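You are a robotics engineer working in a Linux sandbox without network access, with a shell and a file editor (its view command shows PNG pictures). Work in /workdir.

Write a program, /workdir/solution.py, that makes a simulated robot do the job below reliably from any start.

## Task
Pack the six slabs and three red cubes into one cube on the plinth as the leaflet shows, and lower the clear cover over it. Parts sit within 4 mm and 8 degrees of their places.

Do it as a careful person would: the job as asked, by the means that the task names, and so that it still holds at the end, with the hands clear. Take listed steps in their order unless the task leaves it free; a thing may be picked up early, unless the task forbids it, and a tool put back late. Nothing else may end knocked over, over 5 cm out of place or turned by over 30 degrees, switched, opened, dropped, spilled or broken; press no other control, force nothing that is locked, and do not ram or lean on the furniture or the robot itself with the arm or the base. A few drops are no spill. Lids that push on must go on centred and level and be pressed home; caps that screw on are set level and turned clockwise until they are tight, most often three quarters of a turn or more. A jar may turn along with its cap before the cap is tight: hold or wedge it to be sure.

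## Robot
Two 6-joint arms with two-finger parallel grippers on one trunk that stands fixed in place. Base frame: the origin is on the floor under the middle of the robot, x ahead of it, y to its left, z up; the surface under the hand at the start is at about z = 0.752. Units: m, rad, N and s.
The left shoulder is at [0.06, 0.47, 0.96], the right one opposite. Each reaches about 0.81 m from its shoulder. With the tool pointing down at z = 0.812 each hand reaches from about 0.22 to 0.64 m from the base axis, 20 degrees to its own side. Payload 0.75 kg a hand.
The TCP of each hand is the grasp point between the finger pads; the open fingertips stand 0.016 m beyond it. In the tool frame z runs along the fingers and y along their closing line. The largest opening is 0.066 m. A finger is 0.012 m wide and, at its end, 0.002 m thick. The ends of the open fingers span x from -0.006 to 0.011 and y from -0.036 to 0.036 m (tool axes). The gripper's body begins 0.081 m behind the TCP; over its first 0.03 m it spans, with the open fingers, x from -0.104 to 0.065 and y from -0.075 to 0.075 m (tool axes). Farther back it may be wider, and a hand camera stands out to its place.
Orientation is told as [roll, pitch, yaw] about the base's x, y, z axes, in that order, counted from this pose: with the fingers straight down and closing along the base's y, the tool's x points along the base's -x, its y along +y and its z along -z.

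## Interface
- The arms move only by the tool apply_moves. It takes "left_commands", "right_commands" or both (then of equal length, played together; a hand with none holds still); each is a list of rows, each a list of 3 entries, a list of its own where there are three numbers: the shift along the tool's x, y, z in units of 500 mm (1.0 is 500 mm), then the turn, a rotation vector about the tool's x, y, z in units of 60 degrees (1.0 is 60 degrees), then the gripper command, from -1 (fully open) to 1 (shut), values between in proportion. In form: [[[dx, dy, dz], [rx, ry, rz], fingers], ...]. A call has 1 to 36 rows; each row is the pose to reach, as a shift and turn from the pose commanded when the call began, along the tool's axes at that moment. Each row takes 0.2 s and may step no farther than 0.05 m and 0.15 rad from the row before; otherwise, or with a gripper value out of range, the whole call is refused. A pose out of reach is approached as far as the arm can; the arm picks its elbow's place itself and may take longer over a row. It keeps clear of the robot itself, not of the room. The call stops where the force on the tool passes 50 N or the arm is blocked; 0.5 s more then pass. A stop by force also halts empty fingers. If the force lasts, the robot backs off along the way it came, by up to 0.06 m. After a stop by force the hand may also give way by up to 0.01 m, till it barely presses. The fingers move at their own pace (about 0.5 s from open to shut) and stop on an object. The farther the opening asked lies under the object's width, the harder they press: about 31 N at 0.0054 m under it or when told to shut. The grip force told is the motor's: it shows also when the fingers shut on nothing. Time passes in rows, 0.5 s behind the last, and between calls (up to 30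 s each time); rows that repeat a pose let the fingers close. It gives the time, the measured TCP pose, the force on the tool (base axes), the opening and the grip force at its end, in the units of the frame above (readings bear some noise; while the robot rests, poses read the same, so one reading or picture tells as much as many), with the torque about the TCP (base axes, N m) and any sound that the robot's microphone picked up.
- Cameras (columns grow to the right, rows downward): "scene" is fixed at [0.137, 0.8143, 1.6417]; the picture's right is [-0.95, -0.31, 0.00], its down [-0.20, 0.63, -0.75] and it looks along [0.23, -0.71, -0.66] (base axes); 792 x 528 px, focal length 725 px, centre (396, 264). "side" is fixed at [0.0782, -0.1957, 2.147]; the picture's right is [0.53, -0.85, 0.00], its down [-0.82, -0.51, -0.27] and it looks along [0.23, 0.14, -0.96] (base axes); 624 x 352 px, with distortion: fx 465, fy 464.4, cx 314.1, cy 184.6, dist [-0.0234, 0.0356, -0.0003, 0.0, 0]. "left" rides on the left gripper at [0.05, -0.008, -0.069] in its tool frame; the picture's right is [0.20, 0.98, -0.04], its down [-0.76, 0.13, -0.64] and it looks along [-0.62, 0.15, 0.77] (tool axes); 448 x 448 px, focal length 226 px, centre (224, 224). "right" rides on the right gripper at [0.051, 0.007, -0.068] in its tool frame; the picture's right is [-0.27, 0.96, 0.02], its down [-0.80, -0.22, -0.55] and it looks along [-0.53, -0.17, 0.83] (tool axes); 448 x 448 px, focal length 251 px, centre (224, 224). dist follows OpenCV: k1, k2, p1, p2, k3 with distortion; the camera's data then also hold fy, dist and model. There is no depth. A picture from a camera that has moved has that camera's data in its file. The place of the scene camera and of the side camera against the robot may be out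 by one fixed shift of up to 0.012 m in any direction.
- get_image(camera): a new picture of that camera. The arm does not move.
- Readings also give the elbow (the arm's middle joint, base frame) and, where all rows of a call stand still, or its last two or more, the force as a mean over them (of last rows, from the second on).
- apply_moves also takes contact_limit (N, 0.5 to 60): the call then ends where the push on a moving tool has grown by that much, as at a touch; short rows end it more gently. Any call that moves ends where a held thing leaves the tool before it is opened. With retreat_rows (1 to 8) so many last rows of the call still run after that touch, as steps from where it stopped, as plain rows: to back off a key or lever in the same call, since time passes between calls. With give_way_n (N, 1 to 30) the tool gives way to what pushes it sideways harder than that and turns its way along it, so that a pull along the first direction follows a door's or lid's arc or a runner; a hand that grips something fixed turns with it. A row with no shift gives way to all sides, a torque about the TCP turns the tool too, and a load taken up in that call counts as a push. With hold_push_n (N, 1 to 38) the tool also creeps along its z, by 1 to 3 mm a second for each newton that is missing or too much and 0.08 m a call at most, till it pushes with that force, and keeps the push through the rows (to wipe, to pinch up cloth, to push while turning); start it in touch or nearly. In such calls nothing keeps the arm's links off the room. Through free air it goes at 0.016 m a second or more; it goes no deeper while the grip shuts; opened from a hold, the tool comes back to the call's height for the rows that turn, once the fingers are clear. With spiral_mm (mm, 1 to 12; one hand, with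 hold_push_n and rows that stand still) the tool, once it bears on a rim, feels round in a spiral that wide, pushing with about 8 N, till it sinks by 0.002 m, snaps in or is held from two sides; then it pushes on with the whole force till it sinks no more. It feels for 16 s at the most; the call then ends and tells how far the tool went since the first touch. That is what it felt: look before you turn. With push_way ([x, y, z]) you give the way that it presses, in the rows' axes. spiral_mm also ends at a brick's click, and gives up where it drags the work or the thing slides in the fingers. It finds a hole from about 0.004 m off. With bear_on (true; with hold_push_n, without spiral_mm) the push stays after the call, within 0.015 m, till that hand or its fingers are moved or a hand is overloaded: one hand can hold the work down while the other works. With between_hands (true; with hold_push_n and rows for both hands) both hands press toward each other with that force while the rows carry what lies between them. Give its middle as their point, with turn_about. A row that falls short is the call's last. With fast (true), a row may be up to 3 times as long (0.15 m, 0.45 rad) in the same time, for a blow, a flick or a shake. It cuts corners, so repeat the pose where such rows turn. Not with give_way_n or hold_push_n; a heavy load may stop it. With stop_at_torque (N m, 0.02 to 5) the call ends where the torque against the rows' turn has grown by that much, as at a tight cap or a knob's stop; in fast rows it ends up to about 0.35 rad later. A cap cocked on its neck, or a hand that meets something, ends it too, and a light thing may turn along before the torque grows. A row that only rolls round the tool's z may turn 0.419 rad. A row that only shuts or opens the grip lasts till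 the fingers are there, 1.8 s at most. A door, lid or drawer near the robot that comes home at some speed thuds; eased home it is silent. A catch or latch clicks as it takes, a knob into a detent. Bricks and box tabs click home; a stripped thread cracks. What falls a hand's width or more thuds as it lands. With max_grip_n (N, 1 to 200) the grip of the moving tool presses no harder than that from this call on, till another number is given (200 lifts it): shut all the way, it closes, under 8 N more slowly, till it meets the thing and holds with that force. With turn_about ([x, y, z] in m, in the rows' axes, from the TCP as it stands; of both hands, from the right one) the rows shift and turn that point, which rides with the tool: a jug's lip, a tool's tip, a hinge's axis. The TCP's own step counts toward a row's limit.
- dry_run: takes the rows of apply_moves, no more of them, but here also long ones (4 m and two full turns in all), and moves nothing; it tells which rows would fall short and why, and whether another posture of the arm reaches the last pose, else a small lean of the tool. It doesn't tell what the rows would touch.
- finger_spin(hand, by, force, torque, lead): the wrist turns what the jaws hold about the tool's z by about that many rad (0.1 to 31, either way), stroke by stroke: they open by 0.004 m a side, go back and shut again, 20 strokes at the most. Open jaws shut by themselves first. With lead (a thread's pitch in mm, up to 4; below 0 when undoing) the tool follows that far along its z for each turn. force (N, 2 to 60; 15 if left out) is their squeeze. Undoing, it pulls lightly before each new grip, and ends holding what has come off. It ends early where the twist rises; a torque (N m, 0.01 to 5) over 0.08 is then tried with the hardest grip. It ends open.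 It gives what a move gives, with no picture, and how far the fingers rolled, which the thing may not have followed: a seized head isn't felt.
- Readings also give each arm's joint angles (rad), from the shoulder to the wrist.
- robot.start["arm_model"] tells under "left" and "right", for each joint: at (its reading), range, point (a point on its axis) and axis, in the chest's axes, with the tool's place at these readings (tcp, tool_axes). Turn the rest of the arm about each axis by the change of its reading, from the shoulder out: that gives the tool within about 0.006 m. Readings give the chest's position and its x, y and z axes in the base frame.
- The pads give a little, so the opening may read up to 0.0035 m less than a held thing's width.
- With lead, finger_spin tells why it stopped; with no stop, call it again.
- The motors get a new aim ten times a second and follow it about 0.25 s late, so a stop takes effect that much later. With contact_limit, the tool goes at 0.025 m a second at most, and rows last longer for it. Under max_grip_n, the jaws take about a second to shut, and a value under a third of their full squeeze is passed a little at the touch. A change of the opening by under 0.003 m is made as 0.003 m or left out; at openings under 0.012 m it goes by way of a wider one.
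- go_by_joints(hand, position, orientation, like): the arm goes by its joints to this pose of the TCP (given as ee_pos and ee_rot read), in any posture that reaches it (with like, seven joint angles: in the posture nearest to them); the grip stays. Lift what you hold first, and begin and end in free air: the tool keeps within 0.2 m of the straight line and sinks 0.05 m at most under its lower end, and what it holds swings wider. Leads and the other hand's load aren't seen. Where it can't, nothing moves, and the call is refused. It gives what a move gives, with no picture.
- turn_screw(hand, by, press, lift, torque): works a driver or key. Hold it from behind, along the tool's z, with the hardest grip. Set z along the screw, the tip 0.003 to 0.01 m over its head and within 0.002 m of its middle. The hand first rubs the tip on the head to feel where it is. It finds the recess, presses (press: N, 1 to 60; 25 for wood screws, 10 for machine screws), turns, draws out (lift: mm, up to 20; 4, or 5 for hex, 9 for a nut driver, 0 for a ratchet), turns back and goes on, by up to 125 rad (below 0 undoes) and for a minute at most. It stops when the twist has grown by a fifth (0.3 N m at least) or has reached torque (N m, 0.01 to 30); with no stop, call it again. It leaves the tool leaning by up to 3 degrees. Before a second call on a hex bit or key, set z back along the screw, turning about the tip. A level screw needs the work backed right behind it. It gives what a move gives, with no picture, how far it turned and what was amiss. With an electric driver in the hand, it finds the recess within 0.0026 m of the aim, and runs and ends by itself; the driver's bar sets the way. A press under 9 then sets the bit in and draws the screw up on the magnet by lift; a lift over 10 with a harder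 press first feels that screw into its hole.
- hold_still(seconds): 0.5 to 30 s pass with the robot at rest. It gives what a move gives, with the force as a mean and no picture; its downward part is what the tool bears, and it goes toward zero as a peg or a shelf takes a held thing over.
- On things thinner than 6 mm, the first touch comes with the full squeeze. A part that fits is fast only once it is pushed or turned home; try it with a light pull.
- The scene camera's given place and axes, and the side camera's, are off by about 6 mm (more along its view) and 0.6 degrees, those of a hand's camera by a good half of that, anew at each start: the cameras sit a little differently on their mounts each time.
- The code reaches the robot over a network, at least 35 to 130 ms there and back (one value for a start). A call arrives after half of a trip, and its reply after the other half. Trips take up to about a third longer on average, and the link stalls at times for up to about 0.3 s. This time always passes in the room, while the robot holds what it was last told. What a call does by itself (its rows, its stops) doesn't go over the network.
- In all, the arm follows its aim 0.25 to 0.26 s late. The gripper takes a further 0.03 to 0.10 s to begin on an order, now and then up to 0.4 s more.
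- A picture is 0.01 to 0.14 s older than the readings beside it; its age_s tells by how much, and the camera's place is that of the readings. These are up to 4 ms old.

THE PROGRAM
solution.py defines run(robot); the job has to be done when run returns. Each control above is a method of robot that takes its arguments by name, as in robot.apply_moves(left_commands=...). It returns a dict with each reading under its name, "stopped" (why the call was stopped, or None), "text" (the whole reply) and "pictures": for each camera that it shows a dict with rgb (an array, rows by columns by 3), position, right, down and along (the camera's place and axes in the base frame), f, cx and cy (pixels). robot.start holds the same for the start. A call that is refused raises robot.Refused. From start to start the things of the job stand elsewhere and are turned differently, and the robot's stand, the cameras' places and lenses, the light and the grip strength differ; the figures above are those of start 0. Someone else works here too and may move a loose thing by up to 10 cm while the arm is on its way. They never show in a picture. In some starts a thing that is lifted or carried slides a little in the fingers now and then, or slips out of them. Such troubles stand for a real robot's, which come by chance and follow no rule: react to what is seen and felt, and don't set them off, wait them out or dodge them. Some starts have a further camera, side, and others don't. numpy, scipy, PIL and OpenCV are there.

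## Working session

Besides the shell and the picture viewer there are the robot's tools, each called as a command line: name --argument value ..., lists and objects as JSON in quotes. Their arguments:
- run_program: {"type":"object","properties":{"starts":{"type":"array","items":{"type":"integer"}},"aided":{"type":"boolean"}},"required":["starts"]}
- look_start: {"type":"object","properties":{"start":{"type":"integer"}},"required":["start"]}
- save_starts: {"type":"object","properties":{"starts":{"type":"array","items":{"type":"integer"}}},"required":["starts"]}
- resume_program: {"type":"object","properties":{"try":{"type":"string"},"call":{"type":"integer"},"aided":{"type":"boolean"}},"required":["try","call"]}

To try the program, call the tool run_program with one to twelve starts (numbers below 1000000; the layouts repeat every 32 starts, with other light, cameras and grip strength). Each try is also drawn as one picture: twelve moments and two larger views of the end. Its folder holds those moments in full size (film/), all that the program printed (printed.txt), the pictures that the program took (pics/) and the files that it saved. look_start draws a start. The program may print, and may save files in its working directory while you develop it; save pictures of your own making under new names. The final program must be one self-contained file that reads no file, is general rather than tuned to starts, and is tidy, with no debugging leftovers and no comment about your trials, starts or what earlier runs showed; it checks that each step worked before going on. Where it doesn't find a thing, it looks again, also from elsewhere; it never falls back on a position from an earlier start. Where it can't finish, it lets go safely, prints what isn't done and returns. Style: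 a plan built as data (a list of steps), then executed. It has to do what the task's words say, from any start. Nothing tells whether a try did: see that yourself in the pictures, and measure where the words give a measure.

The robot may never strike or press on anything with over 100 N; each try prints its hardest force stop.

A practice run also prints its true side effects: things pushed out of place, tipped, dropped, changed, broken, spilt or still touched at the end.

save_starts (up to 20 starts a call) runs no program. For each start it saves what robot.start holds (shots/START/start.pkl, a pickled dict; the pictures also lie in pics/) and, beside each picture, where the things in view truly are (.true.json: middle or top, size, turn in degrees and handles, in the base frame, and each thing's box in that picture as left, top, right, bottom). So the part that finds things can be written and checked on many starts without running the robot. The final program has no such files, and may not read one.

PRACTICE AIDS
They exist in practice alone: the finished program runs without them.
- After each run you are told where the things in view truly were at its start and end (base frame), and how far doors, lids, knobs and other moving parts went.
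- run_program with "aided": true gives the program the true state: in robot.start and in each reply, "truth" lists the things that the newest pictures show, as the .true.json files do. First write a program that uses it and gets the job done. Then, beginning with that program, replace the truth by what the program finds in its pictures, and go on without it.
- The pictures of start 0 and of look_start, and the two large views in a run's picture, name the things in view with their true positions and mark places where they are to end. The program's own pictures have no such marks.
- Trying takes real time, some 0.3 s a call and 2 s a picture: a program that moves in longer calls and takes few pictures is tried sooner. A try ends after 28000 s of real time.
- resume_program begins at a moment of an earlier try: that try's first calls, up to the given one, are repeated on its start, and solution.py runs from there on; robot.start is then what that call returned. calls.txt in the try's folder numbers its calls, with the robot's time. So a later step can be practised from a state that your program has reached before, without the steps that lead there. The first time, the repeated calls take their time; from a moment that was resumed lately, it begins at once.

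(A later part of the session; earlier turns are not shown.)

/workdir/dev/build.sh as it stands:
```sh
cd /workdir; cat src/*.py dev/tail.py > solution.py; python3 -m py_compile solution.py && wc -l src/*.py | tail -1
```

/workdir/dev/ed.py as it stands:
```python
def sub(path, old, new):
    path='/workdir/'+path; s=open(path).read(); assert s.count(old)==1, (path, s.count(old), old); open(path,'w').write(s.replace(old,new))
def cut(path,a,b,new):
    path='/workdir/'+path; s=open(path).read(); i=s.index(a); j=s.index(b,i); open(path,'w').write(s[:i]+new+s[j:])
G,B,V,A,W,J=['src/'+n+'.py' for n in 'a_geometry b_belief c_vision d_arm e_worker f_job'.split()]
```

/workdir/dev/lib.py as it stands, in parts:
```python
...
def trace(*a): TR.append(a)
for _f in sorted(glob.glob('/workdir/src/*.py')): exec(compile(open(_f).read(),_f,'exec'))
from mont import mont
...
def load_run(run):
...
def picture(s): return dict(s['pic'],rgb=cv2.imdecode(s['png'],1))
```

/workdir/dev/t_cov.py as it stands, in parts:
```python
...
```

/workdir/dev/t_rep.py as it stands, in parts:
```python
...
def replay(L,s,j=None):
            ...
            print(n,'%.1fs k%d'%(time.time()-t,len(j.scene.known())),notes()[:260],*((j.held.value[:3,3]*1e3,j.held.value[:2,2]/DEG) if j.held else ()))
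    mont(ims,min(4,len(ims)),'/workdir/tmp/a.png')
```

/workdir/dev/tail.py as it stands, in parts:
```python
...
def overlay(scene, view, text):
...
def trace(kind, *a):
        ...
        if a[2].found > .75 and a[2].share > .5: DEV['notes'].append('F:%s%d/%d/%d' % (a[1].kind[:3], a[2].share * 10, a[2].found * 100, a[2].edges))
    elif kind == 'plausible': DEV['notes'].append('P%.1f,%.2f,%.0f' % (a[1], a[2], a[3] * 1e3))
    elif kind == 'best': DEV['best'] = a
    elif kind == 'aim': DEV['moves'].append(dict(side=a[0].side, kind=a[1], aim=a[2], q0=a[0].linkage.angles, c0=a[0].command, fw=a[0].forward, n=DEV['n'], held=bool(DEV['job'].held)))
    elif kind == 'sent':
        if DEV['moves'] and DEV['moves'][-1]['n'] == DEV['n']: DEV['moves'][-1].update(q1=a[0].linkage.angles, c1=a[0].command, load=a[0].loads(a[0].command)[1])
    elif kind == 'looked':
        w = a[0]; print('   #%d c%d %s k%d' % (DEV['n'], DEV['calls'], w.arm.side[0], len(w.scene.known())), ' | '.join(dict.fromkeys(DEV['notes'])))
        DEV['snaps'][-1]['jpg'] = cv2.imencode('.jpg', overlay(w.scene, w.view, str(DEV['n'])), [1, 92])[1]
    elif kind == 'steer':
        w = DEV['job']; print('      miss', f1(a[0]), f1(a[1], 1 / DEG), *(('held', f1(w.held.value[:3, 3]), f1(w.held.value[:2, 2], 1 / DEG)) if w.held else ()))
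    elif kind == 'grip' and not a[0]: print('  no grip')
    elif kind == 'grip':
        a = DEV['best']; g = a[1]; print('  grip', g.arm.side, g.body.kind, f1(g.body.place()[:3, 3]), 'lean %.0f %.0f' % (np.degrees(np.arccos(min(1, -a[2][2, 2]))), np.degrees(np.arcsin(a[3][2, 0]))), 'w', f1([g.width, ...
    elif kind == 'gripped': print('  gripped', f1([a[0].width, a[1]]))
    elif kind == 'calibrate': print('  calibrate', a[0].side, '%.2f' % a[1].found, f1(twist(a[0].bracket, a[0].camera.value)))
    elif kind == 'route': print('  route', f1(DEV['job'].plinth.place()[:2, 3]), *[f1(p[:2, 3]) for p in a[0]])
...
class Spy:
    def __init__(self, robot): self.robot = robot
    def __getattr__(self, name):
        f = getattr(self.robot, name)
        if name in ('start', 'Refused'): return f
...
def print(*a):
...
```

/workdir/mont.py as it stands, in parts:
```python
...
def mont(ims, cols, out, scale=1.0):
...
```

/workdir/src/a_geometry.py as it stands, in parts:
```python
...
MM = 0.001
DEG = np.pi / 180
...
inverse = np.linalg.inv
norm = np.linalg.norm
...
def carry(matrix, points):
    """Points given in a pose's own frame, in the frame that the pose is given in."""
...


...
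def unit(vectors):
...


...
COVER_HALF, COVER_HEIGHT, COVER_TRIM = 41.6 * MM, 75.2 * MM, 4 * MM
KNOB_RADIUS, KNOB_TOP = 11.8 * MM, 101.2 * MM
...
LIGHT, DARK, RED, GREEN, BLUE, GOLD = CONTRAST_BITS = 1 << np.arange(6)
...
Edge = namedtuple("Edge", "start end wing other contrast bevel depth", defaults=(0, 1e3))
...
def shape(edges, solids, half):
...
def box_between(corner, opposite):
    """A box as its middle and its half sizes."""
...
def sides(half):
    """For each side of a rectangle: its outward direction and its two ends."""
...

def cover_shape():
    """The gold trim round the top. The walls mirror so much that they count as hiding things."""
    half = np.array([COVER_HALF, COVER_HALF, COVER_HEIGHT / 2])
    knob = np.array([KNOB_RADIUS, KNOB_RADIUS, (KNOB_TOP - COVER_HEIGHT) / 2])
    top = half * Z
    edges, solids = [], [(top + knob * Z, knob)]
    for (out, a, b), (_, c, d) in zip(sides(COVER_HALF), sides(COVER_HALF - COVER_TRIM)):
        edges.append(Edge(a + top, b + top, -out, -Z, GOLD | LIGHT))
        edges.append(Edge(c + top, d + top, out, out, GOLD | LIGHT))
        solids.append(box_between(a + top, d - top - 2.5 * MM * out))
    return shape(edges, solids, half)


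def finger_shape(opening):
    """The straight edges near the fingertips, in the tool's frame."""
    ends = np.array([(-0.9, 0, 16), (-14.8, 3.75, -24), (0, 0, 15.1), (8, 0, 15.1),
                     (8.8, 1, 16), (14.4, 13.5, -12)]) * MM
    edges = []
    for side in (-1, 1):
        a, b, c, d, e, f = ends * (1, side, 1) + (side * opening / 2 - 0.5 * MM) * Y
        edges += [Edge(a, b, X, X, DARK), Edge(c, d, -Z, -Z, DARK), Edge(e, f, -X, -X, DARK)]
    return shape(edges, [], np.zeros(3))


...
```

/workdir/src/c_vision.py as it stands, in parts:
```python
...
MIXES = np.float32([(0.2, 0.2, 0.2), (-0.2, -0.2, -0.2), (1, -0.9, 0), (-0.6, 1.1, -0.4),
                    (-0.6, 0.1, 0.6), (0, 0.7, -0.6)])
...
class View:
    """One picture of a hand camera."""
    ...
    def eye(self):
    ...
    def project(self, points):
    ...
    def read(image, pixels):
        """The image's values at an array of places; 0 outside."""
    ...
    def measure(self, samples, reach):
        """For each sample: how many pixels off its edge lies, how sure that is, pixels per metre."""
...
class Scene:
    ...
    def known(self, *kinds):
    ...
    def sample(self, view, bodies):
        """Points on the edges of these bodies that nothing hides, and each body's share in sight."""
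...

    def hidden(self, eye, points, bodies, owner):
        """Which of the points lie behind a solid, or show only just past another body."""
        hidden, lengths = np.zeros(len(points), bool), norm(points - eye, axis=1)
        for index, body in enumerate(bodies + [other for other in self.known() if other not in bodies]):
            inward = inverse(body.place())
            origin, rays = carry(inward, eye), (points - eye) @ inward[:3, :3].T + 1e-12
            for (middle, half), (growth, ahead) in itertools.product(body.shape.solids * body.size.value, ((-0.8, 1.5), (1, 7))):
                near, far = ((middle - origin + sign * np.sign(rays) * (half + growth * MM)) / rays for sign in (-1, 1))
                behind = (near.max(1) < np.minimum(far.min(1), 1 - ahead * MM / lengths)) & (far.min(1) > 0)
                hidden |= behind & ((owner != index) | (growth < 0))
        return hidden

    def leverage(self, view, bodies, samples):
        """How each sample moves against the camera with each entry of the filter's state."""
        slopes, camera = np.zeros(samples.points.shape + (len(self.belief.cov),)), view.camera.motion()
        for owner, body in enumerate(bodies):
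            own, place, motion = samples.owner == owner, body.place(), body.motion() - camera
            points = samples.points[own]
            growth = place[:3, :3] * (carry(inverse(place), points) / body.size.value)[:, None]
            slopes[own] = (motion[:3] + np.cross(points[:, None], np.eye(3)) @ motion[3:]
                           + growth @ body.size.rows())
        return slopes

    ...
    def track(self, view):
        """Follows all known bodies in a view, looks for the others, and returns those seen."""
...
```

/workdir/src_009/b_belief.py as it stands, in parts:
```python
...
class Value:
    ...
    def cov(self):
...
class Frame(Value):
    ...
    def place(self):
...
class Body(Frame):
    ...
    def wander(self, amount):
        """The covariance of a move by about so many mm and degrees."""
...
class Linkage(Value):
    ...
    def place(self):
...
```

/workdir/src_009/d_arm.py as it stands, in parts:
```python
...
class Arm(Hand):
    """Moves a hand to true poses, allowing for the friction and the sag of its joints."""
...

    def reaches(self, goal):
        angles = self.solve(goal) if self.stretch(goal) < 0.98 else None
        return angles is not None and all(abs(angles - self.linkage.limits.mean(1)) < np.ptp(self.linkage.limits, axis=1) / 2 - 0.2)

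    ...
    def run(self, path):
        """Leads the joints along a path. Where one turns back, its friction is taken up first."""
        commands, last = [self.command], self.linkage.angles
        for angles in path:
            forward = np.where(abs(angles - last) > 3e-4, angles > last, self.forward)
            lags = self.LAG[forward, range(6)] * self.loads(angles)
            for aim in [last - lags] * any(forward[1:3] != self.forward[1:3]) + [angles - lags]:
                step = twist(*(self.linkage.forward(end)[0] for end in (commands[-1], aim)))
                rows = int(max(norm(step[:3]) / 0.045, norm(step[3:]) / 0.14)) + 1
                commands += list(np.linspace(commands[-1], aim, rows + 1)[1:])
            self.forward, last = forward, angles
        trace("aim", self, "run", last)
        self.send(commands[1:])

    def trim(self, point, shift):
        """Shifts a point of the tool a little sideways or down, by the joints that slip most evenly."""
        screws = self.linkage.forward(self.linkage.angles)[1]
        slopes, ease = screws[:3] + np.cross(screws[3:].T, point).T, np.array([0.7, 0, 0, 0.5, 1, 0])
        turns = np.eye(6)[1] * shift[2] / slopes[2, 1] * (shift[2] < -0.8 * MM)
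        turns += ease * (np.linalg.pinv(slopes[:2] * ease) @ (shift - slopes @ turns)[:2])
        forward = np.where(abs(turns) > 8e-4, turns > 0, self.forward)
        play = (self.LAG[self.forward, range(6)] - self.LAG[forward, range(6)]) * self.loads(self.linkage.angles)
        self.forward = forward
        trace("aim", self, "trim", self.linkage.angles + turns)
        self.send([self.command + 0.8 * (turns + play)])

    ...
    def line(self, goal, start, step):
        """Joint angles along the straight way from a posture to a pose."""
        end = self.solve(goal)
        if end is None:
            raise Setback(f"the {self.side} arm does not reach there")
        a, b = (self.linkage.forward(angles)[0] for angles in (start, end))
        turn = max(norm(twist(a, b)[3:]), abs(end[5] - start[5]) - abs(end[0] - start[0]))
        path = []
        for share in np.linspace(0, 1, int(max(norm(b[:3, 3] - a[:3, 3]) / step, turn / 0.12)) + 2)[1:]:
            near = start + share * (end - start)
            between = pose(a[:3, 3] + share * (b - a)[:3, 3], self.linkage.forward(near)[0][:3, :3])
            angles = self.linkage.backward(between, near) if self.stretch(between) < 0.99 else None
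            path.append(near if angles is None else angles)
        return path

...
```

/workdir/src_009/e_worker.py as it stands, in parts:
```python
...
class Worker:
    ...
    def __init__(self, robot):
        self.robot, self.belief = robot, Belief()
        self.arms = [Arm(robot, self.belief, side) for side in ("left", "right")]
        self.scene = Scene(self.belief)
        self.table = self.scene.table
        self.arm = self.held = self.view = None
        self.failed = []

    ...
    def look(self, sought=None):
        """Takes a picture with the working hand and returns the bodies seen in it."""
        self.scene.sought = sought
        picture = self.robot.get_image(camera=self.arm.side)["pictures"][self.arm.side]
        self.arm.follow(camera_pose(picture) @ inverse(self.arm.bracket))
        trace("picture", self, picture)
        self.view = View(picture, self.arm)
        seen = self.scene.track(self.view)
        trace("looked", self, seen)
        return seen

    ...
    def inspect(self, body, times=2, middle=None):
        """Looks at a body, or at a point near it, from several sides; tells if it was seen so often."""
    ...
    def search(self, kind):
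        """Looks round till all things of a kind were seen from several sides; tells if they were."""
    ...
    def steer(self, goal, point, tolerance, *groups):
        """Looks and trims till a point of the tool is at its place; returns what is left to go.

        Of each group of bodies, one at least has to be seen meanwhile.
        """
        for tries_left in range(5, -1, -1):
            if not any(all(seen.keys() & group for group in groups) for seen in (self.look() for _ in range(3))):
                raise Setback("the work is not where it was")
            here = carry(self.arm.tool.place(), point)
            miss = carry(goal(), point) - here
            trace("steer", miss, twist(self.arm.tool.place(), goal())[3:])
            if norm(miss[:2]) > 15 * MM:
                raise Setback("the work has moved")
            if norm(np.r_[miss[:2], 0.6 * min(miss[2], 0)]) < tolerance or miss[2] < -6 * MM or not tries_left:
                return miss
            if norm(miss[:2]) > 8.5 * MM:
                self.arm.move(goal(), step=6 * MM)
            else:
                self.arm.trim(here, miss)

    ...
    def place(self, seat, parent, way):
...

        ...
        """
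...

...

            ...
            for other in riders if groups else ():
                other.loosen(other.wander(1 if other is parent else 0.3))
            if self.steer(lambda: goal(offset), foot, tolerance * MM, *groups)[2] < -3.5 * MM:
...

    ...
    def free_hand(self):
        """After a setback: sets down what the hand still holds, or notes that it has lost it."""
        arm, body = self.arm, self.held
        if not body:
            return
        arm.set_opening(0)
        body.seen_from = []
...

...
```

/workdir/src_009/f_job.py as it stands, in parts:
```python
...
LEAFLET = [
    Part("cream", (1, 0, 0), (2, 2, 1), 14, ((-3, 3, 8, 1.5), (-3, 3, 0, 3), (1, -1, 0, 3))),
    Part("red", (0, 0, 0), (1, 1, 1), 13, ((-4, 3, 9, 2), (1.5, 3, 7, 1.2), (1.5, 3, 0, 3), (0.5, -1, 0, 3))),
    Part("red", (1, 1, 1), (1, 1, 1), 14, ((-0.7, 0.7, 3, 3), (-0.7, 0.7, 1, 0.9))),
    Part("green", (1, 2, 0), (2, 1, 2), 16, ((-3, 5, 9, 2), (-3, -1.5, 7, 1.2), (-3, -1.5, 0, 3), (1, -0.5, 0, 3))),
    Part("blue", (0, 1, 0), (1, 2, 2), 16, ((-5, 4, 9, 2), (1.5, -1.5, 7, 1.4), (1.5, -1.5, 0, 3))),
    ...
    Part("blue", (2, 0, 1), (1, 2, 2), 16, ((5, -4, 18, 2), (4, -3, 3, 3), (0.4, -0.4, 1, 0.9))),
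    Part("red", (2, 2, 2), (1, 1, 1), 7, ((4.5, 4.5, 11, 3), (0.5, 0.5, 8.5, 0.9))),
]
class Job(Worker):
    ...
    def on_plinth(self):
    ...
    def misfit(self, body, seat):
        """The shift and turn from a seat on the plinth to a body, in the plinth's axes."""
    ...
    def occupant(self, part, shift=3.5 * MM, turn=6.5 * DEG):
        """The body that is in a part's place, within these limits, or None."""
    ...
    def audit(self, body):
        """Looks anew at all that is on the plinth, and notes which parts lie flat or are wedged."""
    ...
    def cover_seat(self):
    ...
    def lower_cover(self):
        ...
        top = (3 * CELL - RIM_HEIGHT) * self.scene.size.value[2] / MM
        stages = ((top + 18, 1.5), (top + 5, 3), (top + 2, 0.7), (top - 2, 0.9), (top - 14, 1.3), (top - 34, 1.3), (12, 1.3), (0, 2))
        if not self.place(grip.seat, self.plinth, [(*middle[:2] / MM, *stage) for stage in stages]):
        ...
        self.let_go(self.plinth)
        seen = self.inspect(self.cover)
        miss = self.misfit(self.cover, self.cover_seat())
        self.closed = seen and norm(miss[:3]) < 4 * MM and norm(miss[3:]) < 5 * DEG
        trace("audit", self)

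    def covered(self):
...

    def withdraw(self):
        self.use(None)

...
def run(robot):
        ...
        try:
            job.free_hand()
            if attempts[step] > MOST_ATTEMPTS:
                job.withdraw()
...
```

View /workdir/runs/009_start5/film.png

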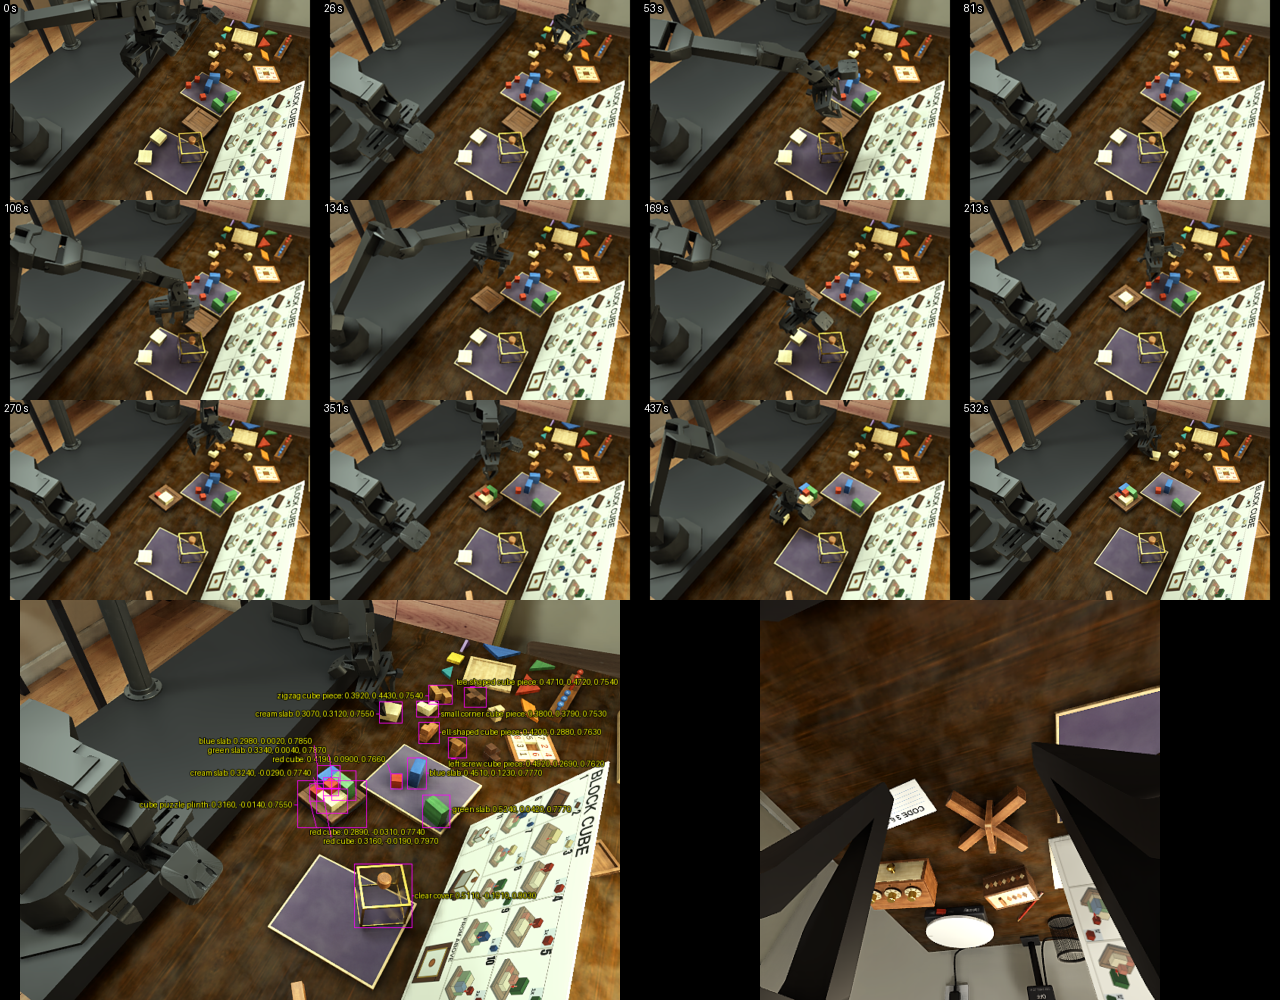

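```bash
cd /workdir/dev && cat > /tmp/e2.py <<'EOF'
import sys; sys.path.insert(0,'/workdir/dev')
from ed import *
cut(G,'def cover_shape():','def finger_shape','''def cover_shape():
    """The gold trim round the top and the foot. The walls mirror so much that they hide things."""
    half = np.array([COVER_HALF, COVER_HALF, COVER_HEIGHT / 2])
    knob = np.array([KNOB_RADIUS, KNOB_RADIUS, (KNOB_TOP - COVER_HEIGHT) / 2])
    top, foot = half * Z, (COVER_TRIM - half[2]) * Z
    edges, solids = [], [(top + knob * Z, knob)]
    for level, inset, wing, other in ((top, 0, -1, -Z), (top, COVER_TRIM, 1, -Z), (foot, -0.6 * MM, -1, -Z), (foot, 1.4 * MM, 1, Z)):
        edges += [Edge(a + level, b + level, wing * out, other, GOLD | LIGHT) for out, a, b in sides(COVER_HALF - inset)]
    solids += [box_between(a + top, b - top - 6.5 * MM * out) for out, a, b in sides(COVER_HALF)]
    return shape(edges, solids, half)


''')
cut(V,'    def hidden(','    def leverage','''    def hidden(self, eye, points, bodies, owner):
        """Which of the points lie behind their own body's main solid, or behind or just past another body."""
        hidden, lengths = np.zeros(len(points), bool), norm(points - eye, axis=1)
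        for index, body in enumerate(bodies + [other for other in self.known() if other not in bodies]):
            inward, own = inverse(body.place()), owner == index
            origin, rays = carry(inward, eye), (points - eye) @ inward[:3, :3].T + 1e-12
            growth, last = np.where(own, -0.8, 1)[:, None] * MM, 1 - np.where(own, 1.5, 7) * MM / lengths
            for rank, (middle, half) in enumerate(body.shape.solids * body.size.value):
                near, far = ((middle - origin + sign * np.sign(rays) * (half + growth)) / rays for sign in (-1, 1))
                hidden |= (near.max(1) < np.minimum(far.min(1), last)) & (far.min(1) > 0) & (~own | (rank == 0))
        return hidden

''')
# arm
sub(A,'''        return angles is not None and all(abs(angles - self.linkage.limits.mean(1)) < np.ptp(self.linkage.limits, axis=1) / 2 - 0.2)''',
'''        low, high = self.linkage.limits.T
        return angles is not None and angles[4] > 0.6 and all((angles > low + 0.2) & (angles < high - 0.2))''')
sub(A,'''    def reaches(self, goal):
''','''    def reaches(self, goal):
        """Whether a pose is well inside the arm's range, with the wrist well bent."""
''')
sub(A,'rows = int(max(norm(step[:3]) / 0.045, norm(step[3:]) / 0.14)) + 1','rows = int(max(norm(step[:3]) / 0.045, norm(step[3:]) / 0.14, *abs(aim - commands[-1]) / 0.3)) + 1')
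sub(A,'''"""Shifts a point of the tool a little sideways or down, by the joints that slip most evenly."""''','''"""Shifts a point of the tool a little, by the joints that slip most evenly."""''')
sub(A,'turns = np.eye(6)[1] * shift[2] / slopes[2, 1] * (shift[2] < -0.8 * MM)','turns = np.eye(6)[1] * (shift[2] + 0.5 * MM) / slopes[2, 1] * (not -1.2 * MM < shift[2] < self.SAG)')
sub(A,''' * 1e-3

    def __init__''',''' * 1e-3
    SAG = 3.5 * MM  # so far the hand may hang below its aim

    def __init__''')
sub(A,'''        if end is None:
            raise''','''        if end is None or end[4] < 0.35:
            raise''')
# worker
sub(W,'''            if norm(np.r_[miss[:2], 0.6 * min(miss[2], 0)]) < tolerance or miss[2] < -6 * MM or not tries_left:''',
'''            there = norm(np.r_[miss[:2], 0.6 * min(miss[2] + 0.5 * MM, 0)]) < tolerance and miss[2] < Arm.SAG
            if there or miss[2] < -6 * MM or not tries_left:''')
sub(W,'''        self.arm = self.held = self.view = None
        self.failed = []''','''        self.arm = self.held = self.width = None
        self.failed, self.seen = [], {}''')
sub(W,'''        self.view = View(picture, self.arm)
        seen = self.scene.track(self.view)
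        trace("looked", self, seen)
        return seen''','''        self.seen = self.scene.track(View(picture, self.arm))
        trace("looked", self, picture)
        return self.seen''')
sub(W,'other.wander(1 if other is parent else 0.3)','other.wander(1 if other is parent and other in self.seen else 0.3)')
sub('dev/tail.py','overlay(w.scene, w.view, str','overlay(w.scene, View(a[1], w.arm), str')
# job
sub(J,'((4.5, 4.5, 11, 3), (0.5, 0.5, 8.5, 0.9))','((4, 4, 13.5, 3), (0.5, 0.5, 13.5, 0.9))')
sub(J,'((top + 18, 1.5), (top + 5, 3), (top + 2, 0.7), (top - 2, 0.9),','((top + 20, 1.5), (top + 6, 3), (top + 4, 0.7), (top - 3, 0.9),')
sub(J,'''        seen = self.inspect(self.cover)
        miss = self.misfit(self.cover, self.cover_seat())
        self.closed = seen and norm(miss[:3]) < 4 * MM and norm(miss[3:]) < 5 * DEG
        trace("audit", self)
''','''        self.audit(self.cover)
        miss = self.misfit(self.cover, self.cover_seat())
        self.closed = (not self.cover.missed and norm(miss[:3]) < 3.8 * MM and norm(miss[3:]) < 5 * DEG
                       and all(self.occupant(part, 3.8 * MM, 7.5 * DEG) for part in LEAFLET))
''')
sub(J,'''    def withdraw(self):''','''    def recover(self):
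        """After a setback: frees the hand, and sees what became of the work if it held something."""
        if self.held:
            self.free_hand()
            if self.search("plinth") and self.on_plinth():
                self.audit(self.plinth)

    def withdraw(self):''')
sub(J,'            job.free_hand()\n','            job.recover()\n')
sub(W,'''        """After a setback: sets down what the hand still holds, or notes that it has lost it."""
        arm, body = self.arm, self.held
        if not body:
            return
''','''        """Sets down what the hand still holds, or notes that it has lost it."""
        arm, body = self.arm, self.held
''')
EOF
python3 /tmp/e2.py; OPENBLAS_NUM_THREADS=1 python3 t_cov.py 009_start2 202-215; cat all_survey.sh; cat t_survey.py
```

```text
202 [ -0.5   1.1 154.2] [ -1.   0. 155.] [375.2  37.7] pl0/0 co5/7 cr5/5 re8/9 bo4/9 bo2/9 | co5/7 re8/9 bo4/9 bo2/9
203 [  0.7  -1.3 142.5] [ -2.  -3. 143.] [373.8  37.6] co5/7 cr3/4 re5/8 bo4/9 bo2/9 | co5/7 re5/9 bo4/9 bo2/9
204 [  0.   -1.2 129.1] [ -3.  -3. 129.] [373.5  37.4] co5/8 cr3/4 re5/9 bo4/9 bo2/9 | co5/8 re5/9 bo4/9 bo2/9
205 [ -0.3  -1.6 128.3] [ -3.  -3. 128.] [373.6  37.5] co5/8 cr3/4 re4/9 bo4/9 bo2/9 | co5/8 re5/9 bo4/9 bo2/9
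206 [  0.   -1.7 126.6] [ -2.  -3. 127.] [373.5  37.3] co5/8 cr3/4 re4/9 bo4/9 bo2/9 | co5/8 re5/9 bo4/9 bo2/9
207 [  0.5  -1.  125.6] [ -2.  -3. 126.] [373.3  37. ] co5/8 cr3/4 re5/9 bo4/9 bo2/9 | co5/8 re5/9 bo4/9 bo2/9
208 [  0.5  -1.  125.6] [ -2.  -3. 126.] [373.3  36.9] co5/8 cr3/4 re5/9 bo4/9 bo2/9 | co5/8 re5/9 bo4/9 bo2/9
209 [ -0.4  -1.1 113.7] [ -3.  -3. 114.] [373.6  36.4] bl1/8 co5/7 cr3/5 re5/9 bo3/9 bo2/9
210 [ 0.3  0.3 95.2] [-3. -3. 95.] [373.   35.6] co4/8 cr3/6 re5/9 bo3/9 bo2/9
211 [ 0.2  0.2 94.2] [-3. -3. 94.] [372.9  35.5] co4/8 cr3/6 re5/8 bo3/9 bo2/9
212 [-0.3  0.1 73.5] [-3. -3. 73.] [373.1  35.3] bl1/9 gr1/9 co3/8 cr3/9 re5/9 bo2/9 bo2/9
213 [-0.7 -0.  62.7] [-3. -3. 63.] [373.4  35.6] bl1/9 gr1/9 co3/9 cr3/9 re5/9 bo1/9 bo3/9
214 [-0.9  0.5 62.6] [-3. -2. 62.] [373.4  36. ] bl1/6 gr3/8 pl1/1 co6/8 cr6/7 re4/9 bo6/9 | bl1/8 gr2/9 co6/8 cr6/8 re3/8 bo6/9
215 [-1.9 -0.4 62.3] [-3. -2. 62.] [374.8  36.9] bl1/9 gr5/6 pl3/8 co6/9 cr5/9 re4/9 bo5/9 bo7/9 | AGAIN green 0.50/0.65>0.99/2
cd /workdir; rm -f tmp/fp*.png; export OPENBLAS_NUM_THREADS=1; python3 dev/t_survey.py "[0,1,2,3,4,5]" > tmp/o1 & python3 dev/t_survey.py "[6,7,9,10,11,14]" >tmp/o2; wait; cat tmp/o1 tmp/o2 | grep -oE "^[0-9].*|[a-z]+ MISSING|boa [^|]*" | tr '\n' ' ' | sed -E 's/ ([0-9]+ t [0-9])/\n\1/g'; python3 mont.py tmp/a.png 1 1 tmp/fp*.png
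from lib import *
from data import load,STARTS
def compare(sc,T):
    out=[]
    for t in T:
        k=[k for k in KIT if (k+' slab' in t['name'] or t['name']==k+' cube' or (k in('plinth','cover','board') and t['name'].endswith(k) and 'puzzle board' not in t['name']))]
        if not k or t['centre'][0]>.7 or abs(t['centre'][1])>.45: continue
        c=sc.known(k[0])
        b=min(c,key=lambda b:norm(b.place()[:2,3]-t['centre'][:2])) if c else None
        if b is None or norm(b.place()[:2,3]-t['centre'][:2])>.02: out.append(k[0]+' MISSING'); continue
        P=b.place(); d=(P[:3,3]-t['centre'])*1e3+(13*Z if k[0]=='cover' else 0)
        yaw=(np.degrees(np.arctan2(P[1,0],P[0,0]))-t['yaw']+45)%90-45; tilt=np.degrees(np.arccos(min(1,P[2,2])))-min(t['tilt']%90,90-t['tilt']%90)
        out.append('%s %.0f %.0f %.0f y%.0f t%.0f'%(k[0][:3],*d,yaw,tilt))
    return ' | '.join(sorted(out))
FP=[]
def note(sc,v,old,T,s,tag):
    for b in sc.known():
        if b in old: continue
        d=min([norm(b.place()[:2,3]-t['centre'][:2]) for t in T if b.kind+' slab' in t['name'] or t['name']==b.kind+' cube' or t['name'].endswith(' '+b.kind)]+[9])
        if d>.028 or (b.kind in('green','blue') and b.shape.half[2]<.02) or (b.kind=='cream' and b.shape.half[2]>.02):
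            im=cv2.copyMakeBorder(draw(sc,v,'',3,[b]),150,150,150,150,0); u=np.int32(v.project(b.place()[:3,3])*3); im=im[u[1]:u[1]+300,u[0]:u[0]+300].copy(); cv2.putText(im,f'{s} {tag} {b.kind} {d*1e3:.0f}',(3,16),0,.5,(0,255,255),1); FP.append(im); mont(FP,6,f'/workdir/tmp/fp{eval(sys.argv[1])[0]}.png')
if __name__=='__main__':
  verbose=len(sys.argv)>2
  mo=pickle.load(open('/workdir/tmp/mounts.pkl','rb'))
  for s in (eval(sys.argv[1]) if len(sys.argv)>1 else STARTS):
    st,P,T=load(s); be=Belief(); H={h:Hand(be,st,h) for h in('left','right')}; sc=Scene(be); ims=[]; t0=time.time(); cnt=[]
    for h in H:
        for tag in [f'{h} fingers {k}' for k in range(3)]+[f'{h} survey {k}' for k in range(8)]:
            pic,rd=P[tag]; hd=H[h]; hd.opening=rd[h+'_grip_width']; hd.follow(camera_pose(pic)@inverse(hd.bracket)); v=View(pic,hd); TR.clear(); t1=time.time()
            if 'fingers' in tag:
                hd.fingers.shape=finger_shape(hd.opening); m=sc.match(v,[hd.fingers])
                if verbose: print(tag,m,twist(hd.bracket,hd.camera.value)*1e3,mo[s,h]*1e3)
                continue
            old=sc.known(); seen=sc.track(v); note(sc,v,old,T,s,tag); ims.append(draw(sc,v,tag,1)); cnt.append('%d%s'%(len(sc.known()),'!'*sum(a[0]=='again' for a in TR)))
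            if verbose:
                print(tag,round(time.time()-t1,1),len(seen),len(sc.known()))
                for a in TR:
                    if a[0]=='track': print('   track',' '.join('%s %.2f/%.2f'%(b.kind,*m) for b,m in zip(a[2],a[3]) if m.share))
                    elif a[3].found>.5 or a[0]=='again': print('   ',a[0],a[2].kind,np.array(a[3]),np.array(a[4:]))
    k=np.mean([t['size'][0]/.11 for t in T if 'plinth' in t['name']]+[t['size'][2]/.1012 for t in T if 'cover' in t['name']])
    print(s,'t %.0f'%(time.time()-t0),' '.join(cnt),'k %.3f true %.3f'%(sc.size.value[0],k)); print('   ',compare(sc,T))
    mont(ims,4,f'/workdir/tmp/s{s}.png')
```

```bash
cd /workdir/dev && cat > t_cz.py <<'EOF'
from t_rep import *
L,S=load_run(sys.argv[1]); ims=[]; j=None
for n in map(int,sys.argv[2:]):
    j=replay(L,S[n],j if j and j.held else None); v=j.view; c=j.cover if j.held else j.plinth; h=c.half(); z=4
    mid=v.project(carry(c.place(),h*Z)).astype(int); x0,y0=max(0,mid[0]-105),max(0,mid[1]-100)
    im=cv2.resize(picture(S[n])['rgb'][y0:y0+190,x0:x0+210,::-1],None,fx=z,fy=z,interpolation=cv2.INTER_CUBIC)
    Sm,_=j.scene.sample(v,j.scene.known()); m,su,_=v.measure(Sm,2.5); ac=unit(Sm.normals@v.camera.place()[:3,:2])
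    f=lambda u:tuple(np.int32(((u-(x0,y0)+.5)*z-.5).round()).tolist())
    for u,a,mm,ss in zip(v.project(Sm.points),ac,m,su):
        cv2.circle(im,f(u),1,(255,0,0),-1)
        if ss>.5: cv2.line(im,f(u),f(u+a*mm),(0,0,255),1)
    print(n,(inverse(j.arm.tool.place())@c.place())[:2,2]/DEG,c.place()[:2,2]/DEG,c.value[:3,3]*1e3,np.sqrt(np.diag(c.cov()))*1e3)
    ims.append(im)
mont(ims,2,'/workdir/tmp/a.png')
EOF
OPENBLAS_NUM_THREADS=1 python3 t_cz.py 009_start2 202 203
```

```text
202 [17.941  0.115] [0.289 0.527] [-13.674  -0.629  62.075] [0.203 0.163 0.366 4.179 4.175 4.394]
203 [17.974  0.117] [0.572 0.564] [-13.69   -0.634  62.077] [0.202 0.148 0.363 3.52  4.163 3.8  ]
```

View /workdir/tmp/a.png

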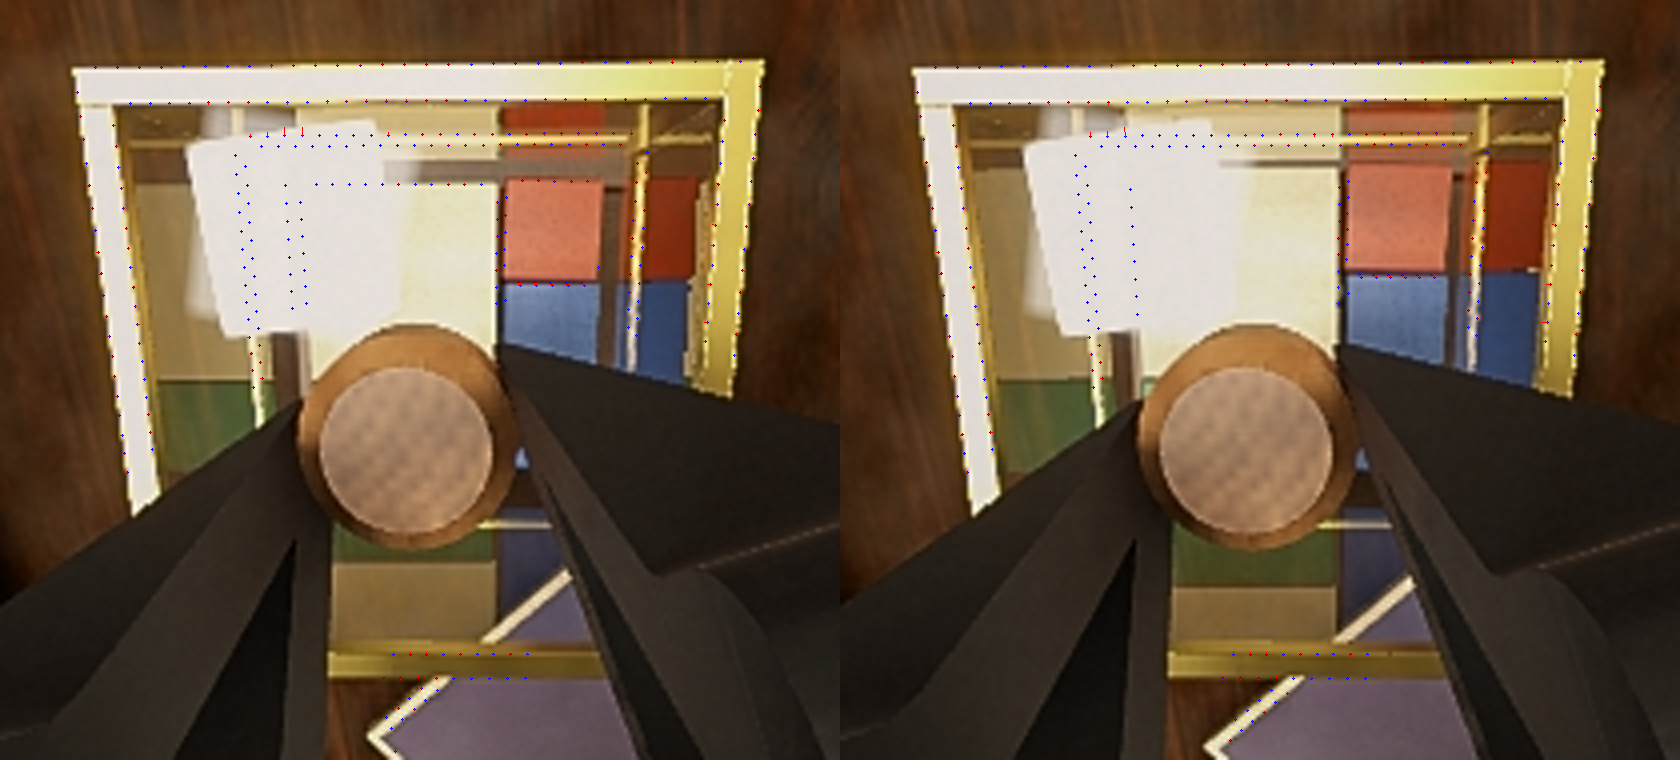

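```bash
cd /workdir/dev && cat > /tmp/p.py <<'EOF'
import sys; sys.path.insert(0,'/workdir/dev')
from t_rep import *
L,S=load_run('009_start2')
j=replay(L,S[203]); v=j.view
for y in (152,):
    pr=v.read(v.colours,np.c_[np.arange(230,242,.5),np.full(24,y)])
    rise=np.log((pr[2:]+20)/(pr[:-2]+20))@MIXES.T; st=norm(pr[2:]-pr[:-2],axis=1)
    for x,p,r,s in zip(np.arange(230.5,242,.5),pr[1:],rise,st): print(x,p.round(),r[[0,2]].round(3),s.round())
EOF
OPENBLAS_NUM_THREADS=1 python3 /tmp/p.py; sed -i 's/b - top - 6.5 \* MM \* out/b - top - 3 * MM * out/' ../src/a_geometry.py;  OPENBLAS_NUM_THREADS=1 python3 t_cov.py 009_start2 202-215
```

```text
230.5 [228. 221. 188.] [0.007 0.006] 5.0
231.0 [229. 222. 189.] [-0.011  0.012] 7.0
231.5 [226. 216. 183.] [-0.028  0.018] 19.0
232.0 [222. 210. 177.] [-0.105  0.024] 63.0
232.5 [194. 177. 145.] [-0.198  0.037] 107.0
233.0 [166. 145. 112.] [-0.278  0.078] 121.0
233.5 [132. 103.  73.] [-0.417  0.168] 135.0
234.0 [97. 61. 33.] [-0.216  0.178] 60.0
234.5 [107.  63.  36.] [0.058 0.126] 21.0
235.0 [117.  64.  39.] [0.194 0.036] 57.0
235.5 [149.  89.  64.] [ 0.294 -0.035] 96.0
236.0 [181. 115.  89.] [ 0.153 -0.003] 59.0
236.5 [190. 120.  94.] [0.048 0.017] 22.0
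237.0 [198. 125.  98.] [0.018 0.015] 10.0
237.5 [198. 124.  97.] [-0.011  0.013] 5.0
238.0 [198. 122.  95.] [-0.008  0.008] 3.0
238.5 [197. 122.  94.] [-0.006  0.002] 2.0
239.0 [196. 121.  93.] [-0.007  0.002] 3.0
239.5 [195. 120.  92.] [-0.008  0.002] 3.0
240.0 [194. 119.  92.] [-0.007  0.003] 3.0
240.5 [193. 118.  91.] [-0.007  0.003] 3.0
241.0 [192. 117.  90.] [-0.003  0.001] 1.0
202 [ -0.5   1.1 154.2] [ -1.   0. 155.] [375.2  37.7] bl2/9 pl0/0 co5/7 cr5/5 re10/9 bo4/9 bo2/9 | bl2/9 co5/7 re10/9 bo4/9 bo2/9
203 [ -0.7  -1.4 142.5] [ -2.  -3. 143.] [375.1  37.6] bl2/9 pl0/0 co5/7 cr6/5 re10/9 bo4/9 bo2/9 | bl2/9 co5/7 re10/9 bo4/9 bo2/9
204 [ -1.4  -1.3 129.1] [ -3.  -3. 129.] [374.8  37.4] pl0/0 co5/8 cr5/5 re10/8 bo4/9 bo2/9 | co5/8 re10/9 bo4/9 bo2/9
205 [ -1.7  -1.8 128.3] [ -3.  -3. 128.] [374.9  37.6] pl0/0 co5/8 cr5/4 re9/6 bo4/9 bo2/9 | co5/8 re9/6 bo4/9 bo2/9
206 [ -1.3  -1.9 126.6] [ -2.  -3. 127.] [374.7  37.5] bl2/9 pl0/0 co5/8 cr6/3 re9/9 bo4/9 bo2/9 | bl2/9 co5/8 re9/9 bo4/9 bo2/9
207 [ -0.3  -1.  125.5] [ -2.  -3. 126.] [374.1  36.9] bl2/9 co5/8 cr6/4 re10/9 bo4/9 bo2/9 | bl2/9 co5/8 re10/9 bo4/9 bo2/9
208 [ -0.2  -0.9 125.5] [ -2.  -3. 126.] [373.9  36.8] bl2/9 co5/8 cr6/4 re10/9 bo4/9 bo2/9 | bl2/9 co5/8 re10/9 bo4/9 bo2/9
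209 [  0.2  -1.1 113.6] [ -3.  -3. 114.] [372.9  36.4] bl2/9 co5/7 cr6/5 re10/9 bo3/9 bo2/9 | bl2/9 co5/8 re10/9 bo3/9 bo2/9
210 [ 0.1  0.  94.9] [-3. -3. 95.] [373.1  36. ] bl1/9 co4/8 cr6/5 re10/9 bo3/9 bo2/9
211 [-0.  -0.1 93.8] [-3. -3. 94.] [373.   35.9] bl1/9 co4/8 cr6/5 re10/9 bo3/9 bo2/9
212 [-0.5 -0.4 73. ] [-3. -3. 73.] [373.3  35.9] bl2/9 gr1/9 co3/9 cr6/7 re10/9 bo2/9 bo2/9
213 [-0.8 -0.1 62.3] [-3. -3. 63.] [373.5  35.8] bl2/7 gr1/9 co3/9 cr5/6 re10/9 bo1/9 bo3/9
214 [-0.9  0.6 62.3] [-3. -2. 62.] [373.4  36. ] bl5/9 gr5/8 pl1/0 co6/8 cr7/7 re8/9 bo6/9 | bl5/9 gr5/8 co6/8 cr7/7 re8/9 bo6/9
215 [-1.8 -0.1 62.2] [-3. -2. 62.] [375.5  38.1] bl5/9 gr10/8 pl3/7 co6/9 cr7/9 re4/9 bo5/9 bo7/9 | AGAIN plinth 0.32/0.70>1.00/3
```

```bash
cd /workdir && bash dev/all_survey.sh 2>&1 | cut -c1-200; echo; grep -oE "cov [^|]*" tmp/o1 tmp/o2 | tr '\n' ' '; ls tmp/fp*
```

```text
0 t 16 5 6 6 6 7 7 7 8 11 11 11 11 11 11 11 11 k 1.028 true 1.023 boa -4 -2 -2 y0 t0  board MISSING red MISSING
1 t 12 7 8 8 8 9 9 10 10 13 13 13 13 13 13 13 13 k 0.973 true 0.966 boa -1 3 1 y0 t0  boa 1 4 2 y0 t0 
2 t 12 8 8 8 8 9 9 10 10 13 13 13 13 13 13 13! 13 k 0.991 true 0.980 boa 3 1 -3 y0 t0  boa 4 -1 -3 y-0 t0 
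3 t 17 4 7 8 8 8 9 9 9 13 13 13 13! 13!! 13!!!! 13 13! k 1.051 true 1.046 blue MISSING boa -3 7 -5 y0 t0  boa -4 6 -5 y0 t0  green MISSING
4 t 14 8 8 9 9 9 9 11 11 12 12 13 13 13! 13 13 13 k 0.979 true 0.971 boa -0 0 0 y0 t0  boa 1 -0 1 y-0 t0 
5 t 15 3 7 8! 8 9 9 9 9 13 13 13 13 13 13 13 13 k 0.949 true 0.947 boa 4 0 2 y0 t0  boa 5 -1 2 y-0 t0 
6 t 16 7 8 9 9 9 9 10 10 11 12! 12 12 12 12! 12 12 k 1.042 true 1.032 boa 2 8 1 y1 t0  boa 5 6 2 y0 t0  cover MISSING
7 t 18 6 8 8 8 9 9 10 10 11! 11! 11 11 12! 12! 12! 12!! k 1.065 true 1.075 boa -11 -13 -1 y-2 t0  boa -6 -5 -0 y1 t0  cover MISSING plinth MISSING
9 t 17 4 5 7 7 8 8 8 8 12 12! 12 12! 12! 12 12! 12! k 0.969 true 0.961 boa -4 9 -4 y0 t0  board MISSING
10 t 17 5 6 7 8 8 9 10 10 13 13!! 13 13 13 13! 13! 13! k 0.965 true 0.947 boa -4 -1 -7 y1 t0  boa 2 -7 -6 y-3 t0 
11 t 14 5 8 9 9 10 11 11 12 13 13 13 13 13 13 13 13 k 0.966 true 0.966 boa 2 -5 -3 y-0 t0  boa 8 -7 -3 y-0 t0 
14 t 18 7 8 8 8 9 9 10 10 11! 12 13 13 13!! 13!! 13! 13!! k 1.057 true 1.046 blue MISSING blue MISSING boa -13 6 -1 y1 t0  board MISSING green MISSING green MISSING plinth MISSING 

tmp/o1:cov -3 -3 -3 y1 t0  tmp/o1:cov 1 4 3 y0 t0  tmp/o1:cov 3 -1 -1 y-0 t0  tmp/o1:cov -2 6 -7 y-0 t1  tmp/o1:cov 2 -2 0 y-2 t3  tmp/o1:cov 4 0 3 y0 t0  tmp/o2:cov -2 8 -4 y1 t0  tmp/o2:cov 3 -10 -4 y-3 t1  tmp/o2:cov 4 -5 -3 y-1 t1  tmp/o2:cov -12 7 -3 y0 t0  tmp/fp0.png
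tmp/fp6.png
```

```bash
cd /workdir && cp tmp/a.png tmp/b.png; sed -i "s#glob.glob('/workdir/src/\*.py')#glob.glob('/workdir/'+os.environ.get('SRC','src')+'/*.py')#" dev/lib.py; SRC=src_009 bash dev/all_survey.sh 2>&1 | cut -c1-200; echo; grep -oE "cov [^|]*" tmp/o1 tmp/o2 | tr '\n' ' '
```

```text
0 t 17 5 6 6 6 7 7 7 8 11 11 11 11 11 11 11 11 k 1.027 true 1.023 boa -5 -2 -2 y0 t0  board MISSING red MISSING
1 t 13 7 8 8 8 9 9 10 10 13 13 13 13 13 13 13 13 k 0.974 true 0.966 boa -1 3 2 y-0 t0  boa 0 4 2 y0 t0 
2 t 15 8 8 8 8 9 9 10 10 12 12 12 12 13 13 13 13 k 0.992 true 0.980 boa 3 -1 -2 y-1 t0  boa 3 1 -2 y0 t0 
3 t 16 4 7 8 8 8 9 10 10 13 13 13 13 13 13 13 13 k 1.047 true 1.046 boa -4 -1 -2 y0 t0  boa -4 -2 -2 y-0 t0 
4 t 13 8 8 9 9 9 9 11 11 12 13 13 13 13 13 13 13 k 0.980 true 0.971 boa 0 0 1 y0 t0  boa 2 -0 1 y-0 t0 
5 t 14 3 7 8 8 9 9 9! 9 13 13 13 13 13 13 13 13 k 0.949 true 0.947 boa 4 0 2 y0 t0  boa 5 -1 2 y-0 t0 
6 t 16 7 8 9 9 9 9 10 10 12 12 12 12 12 12 12 12 k 1.042 true 1.032 boa 2 8 -1 y1 t0  boa 5 7 0 y0 t0  cover MISSING
7 t 16 6 8 9 9 9 9 10 10 12 12 12 12 12 12 12 12 k 1.075 true 1.075 boa -4 -3 -4 y-0 t0  boa -6 -2 -4 y-0 t0  cover MISSING
9 t 18 4 5 7 7 8 8 8 8 12 12 12 12 12 12 12 12 k 0.967 true 0.961 boa 0 -0 -1 y-0 t0  board MISSING
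10 t 14 5 6 7 8 8 9 10 10 13 13 13 13 13 13 13 13 k 0.958 true 0.947 boa -3 1 -5 y-0 t0  boa -4 -3 -5 y-1 t0 
11 t 14 6 8 9 9 10 11 11 12 13 13 13 13 13 13 13 13! k 0.967 true 0.966 boa 2 -5 -3 y-0 t0  boa 8 -7 -3 y-0 t0 
14 t 15 7 8 8 8 9 9 10 10 11 12 13 13 13 13 13 13 k 1.050 true 1.046 boa -5 -6 3 y-1 t0  boa -8 -6 3 y-0 t0  

tmp/o1:cov -5 -3 -3 y0 t0  tmp/o1:cov 1 4 2 y0 t0  tmp/o1:cov 2 -1 -1 y-0 t0  tmp/o1:cov -3 -1 -2 y-0 t0  tmp/o1:cov 2 0 0 y0 t1  tmp/o1:cov 4 0 3 y-0 t0  tmp/o2:cov 1 -1 -1 y0 t0  tmp/o2:cov -4 -2 -4 y-0 t0  tmp/o2:cov 2 -6 -3 y-1 t0  tmp/o2:cov -8 -6 2 y-1 t0  
```

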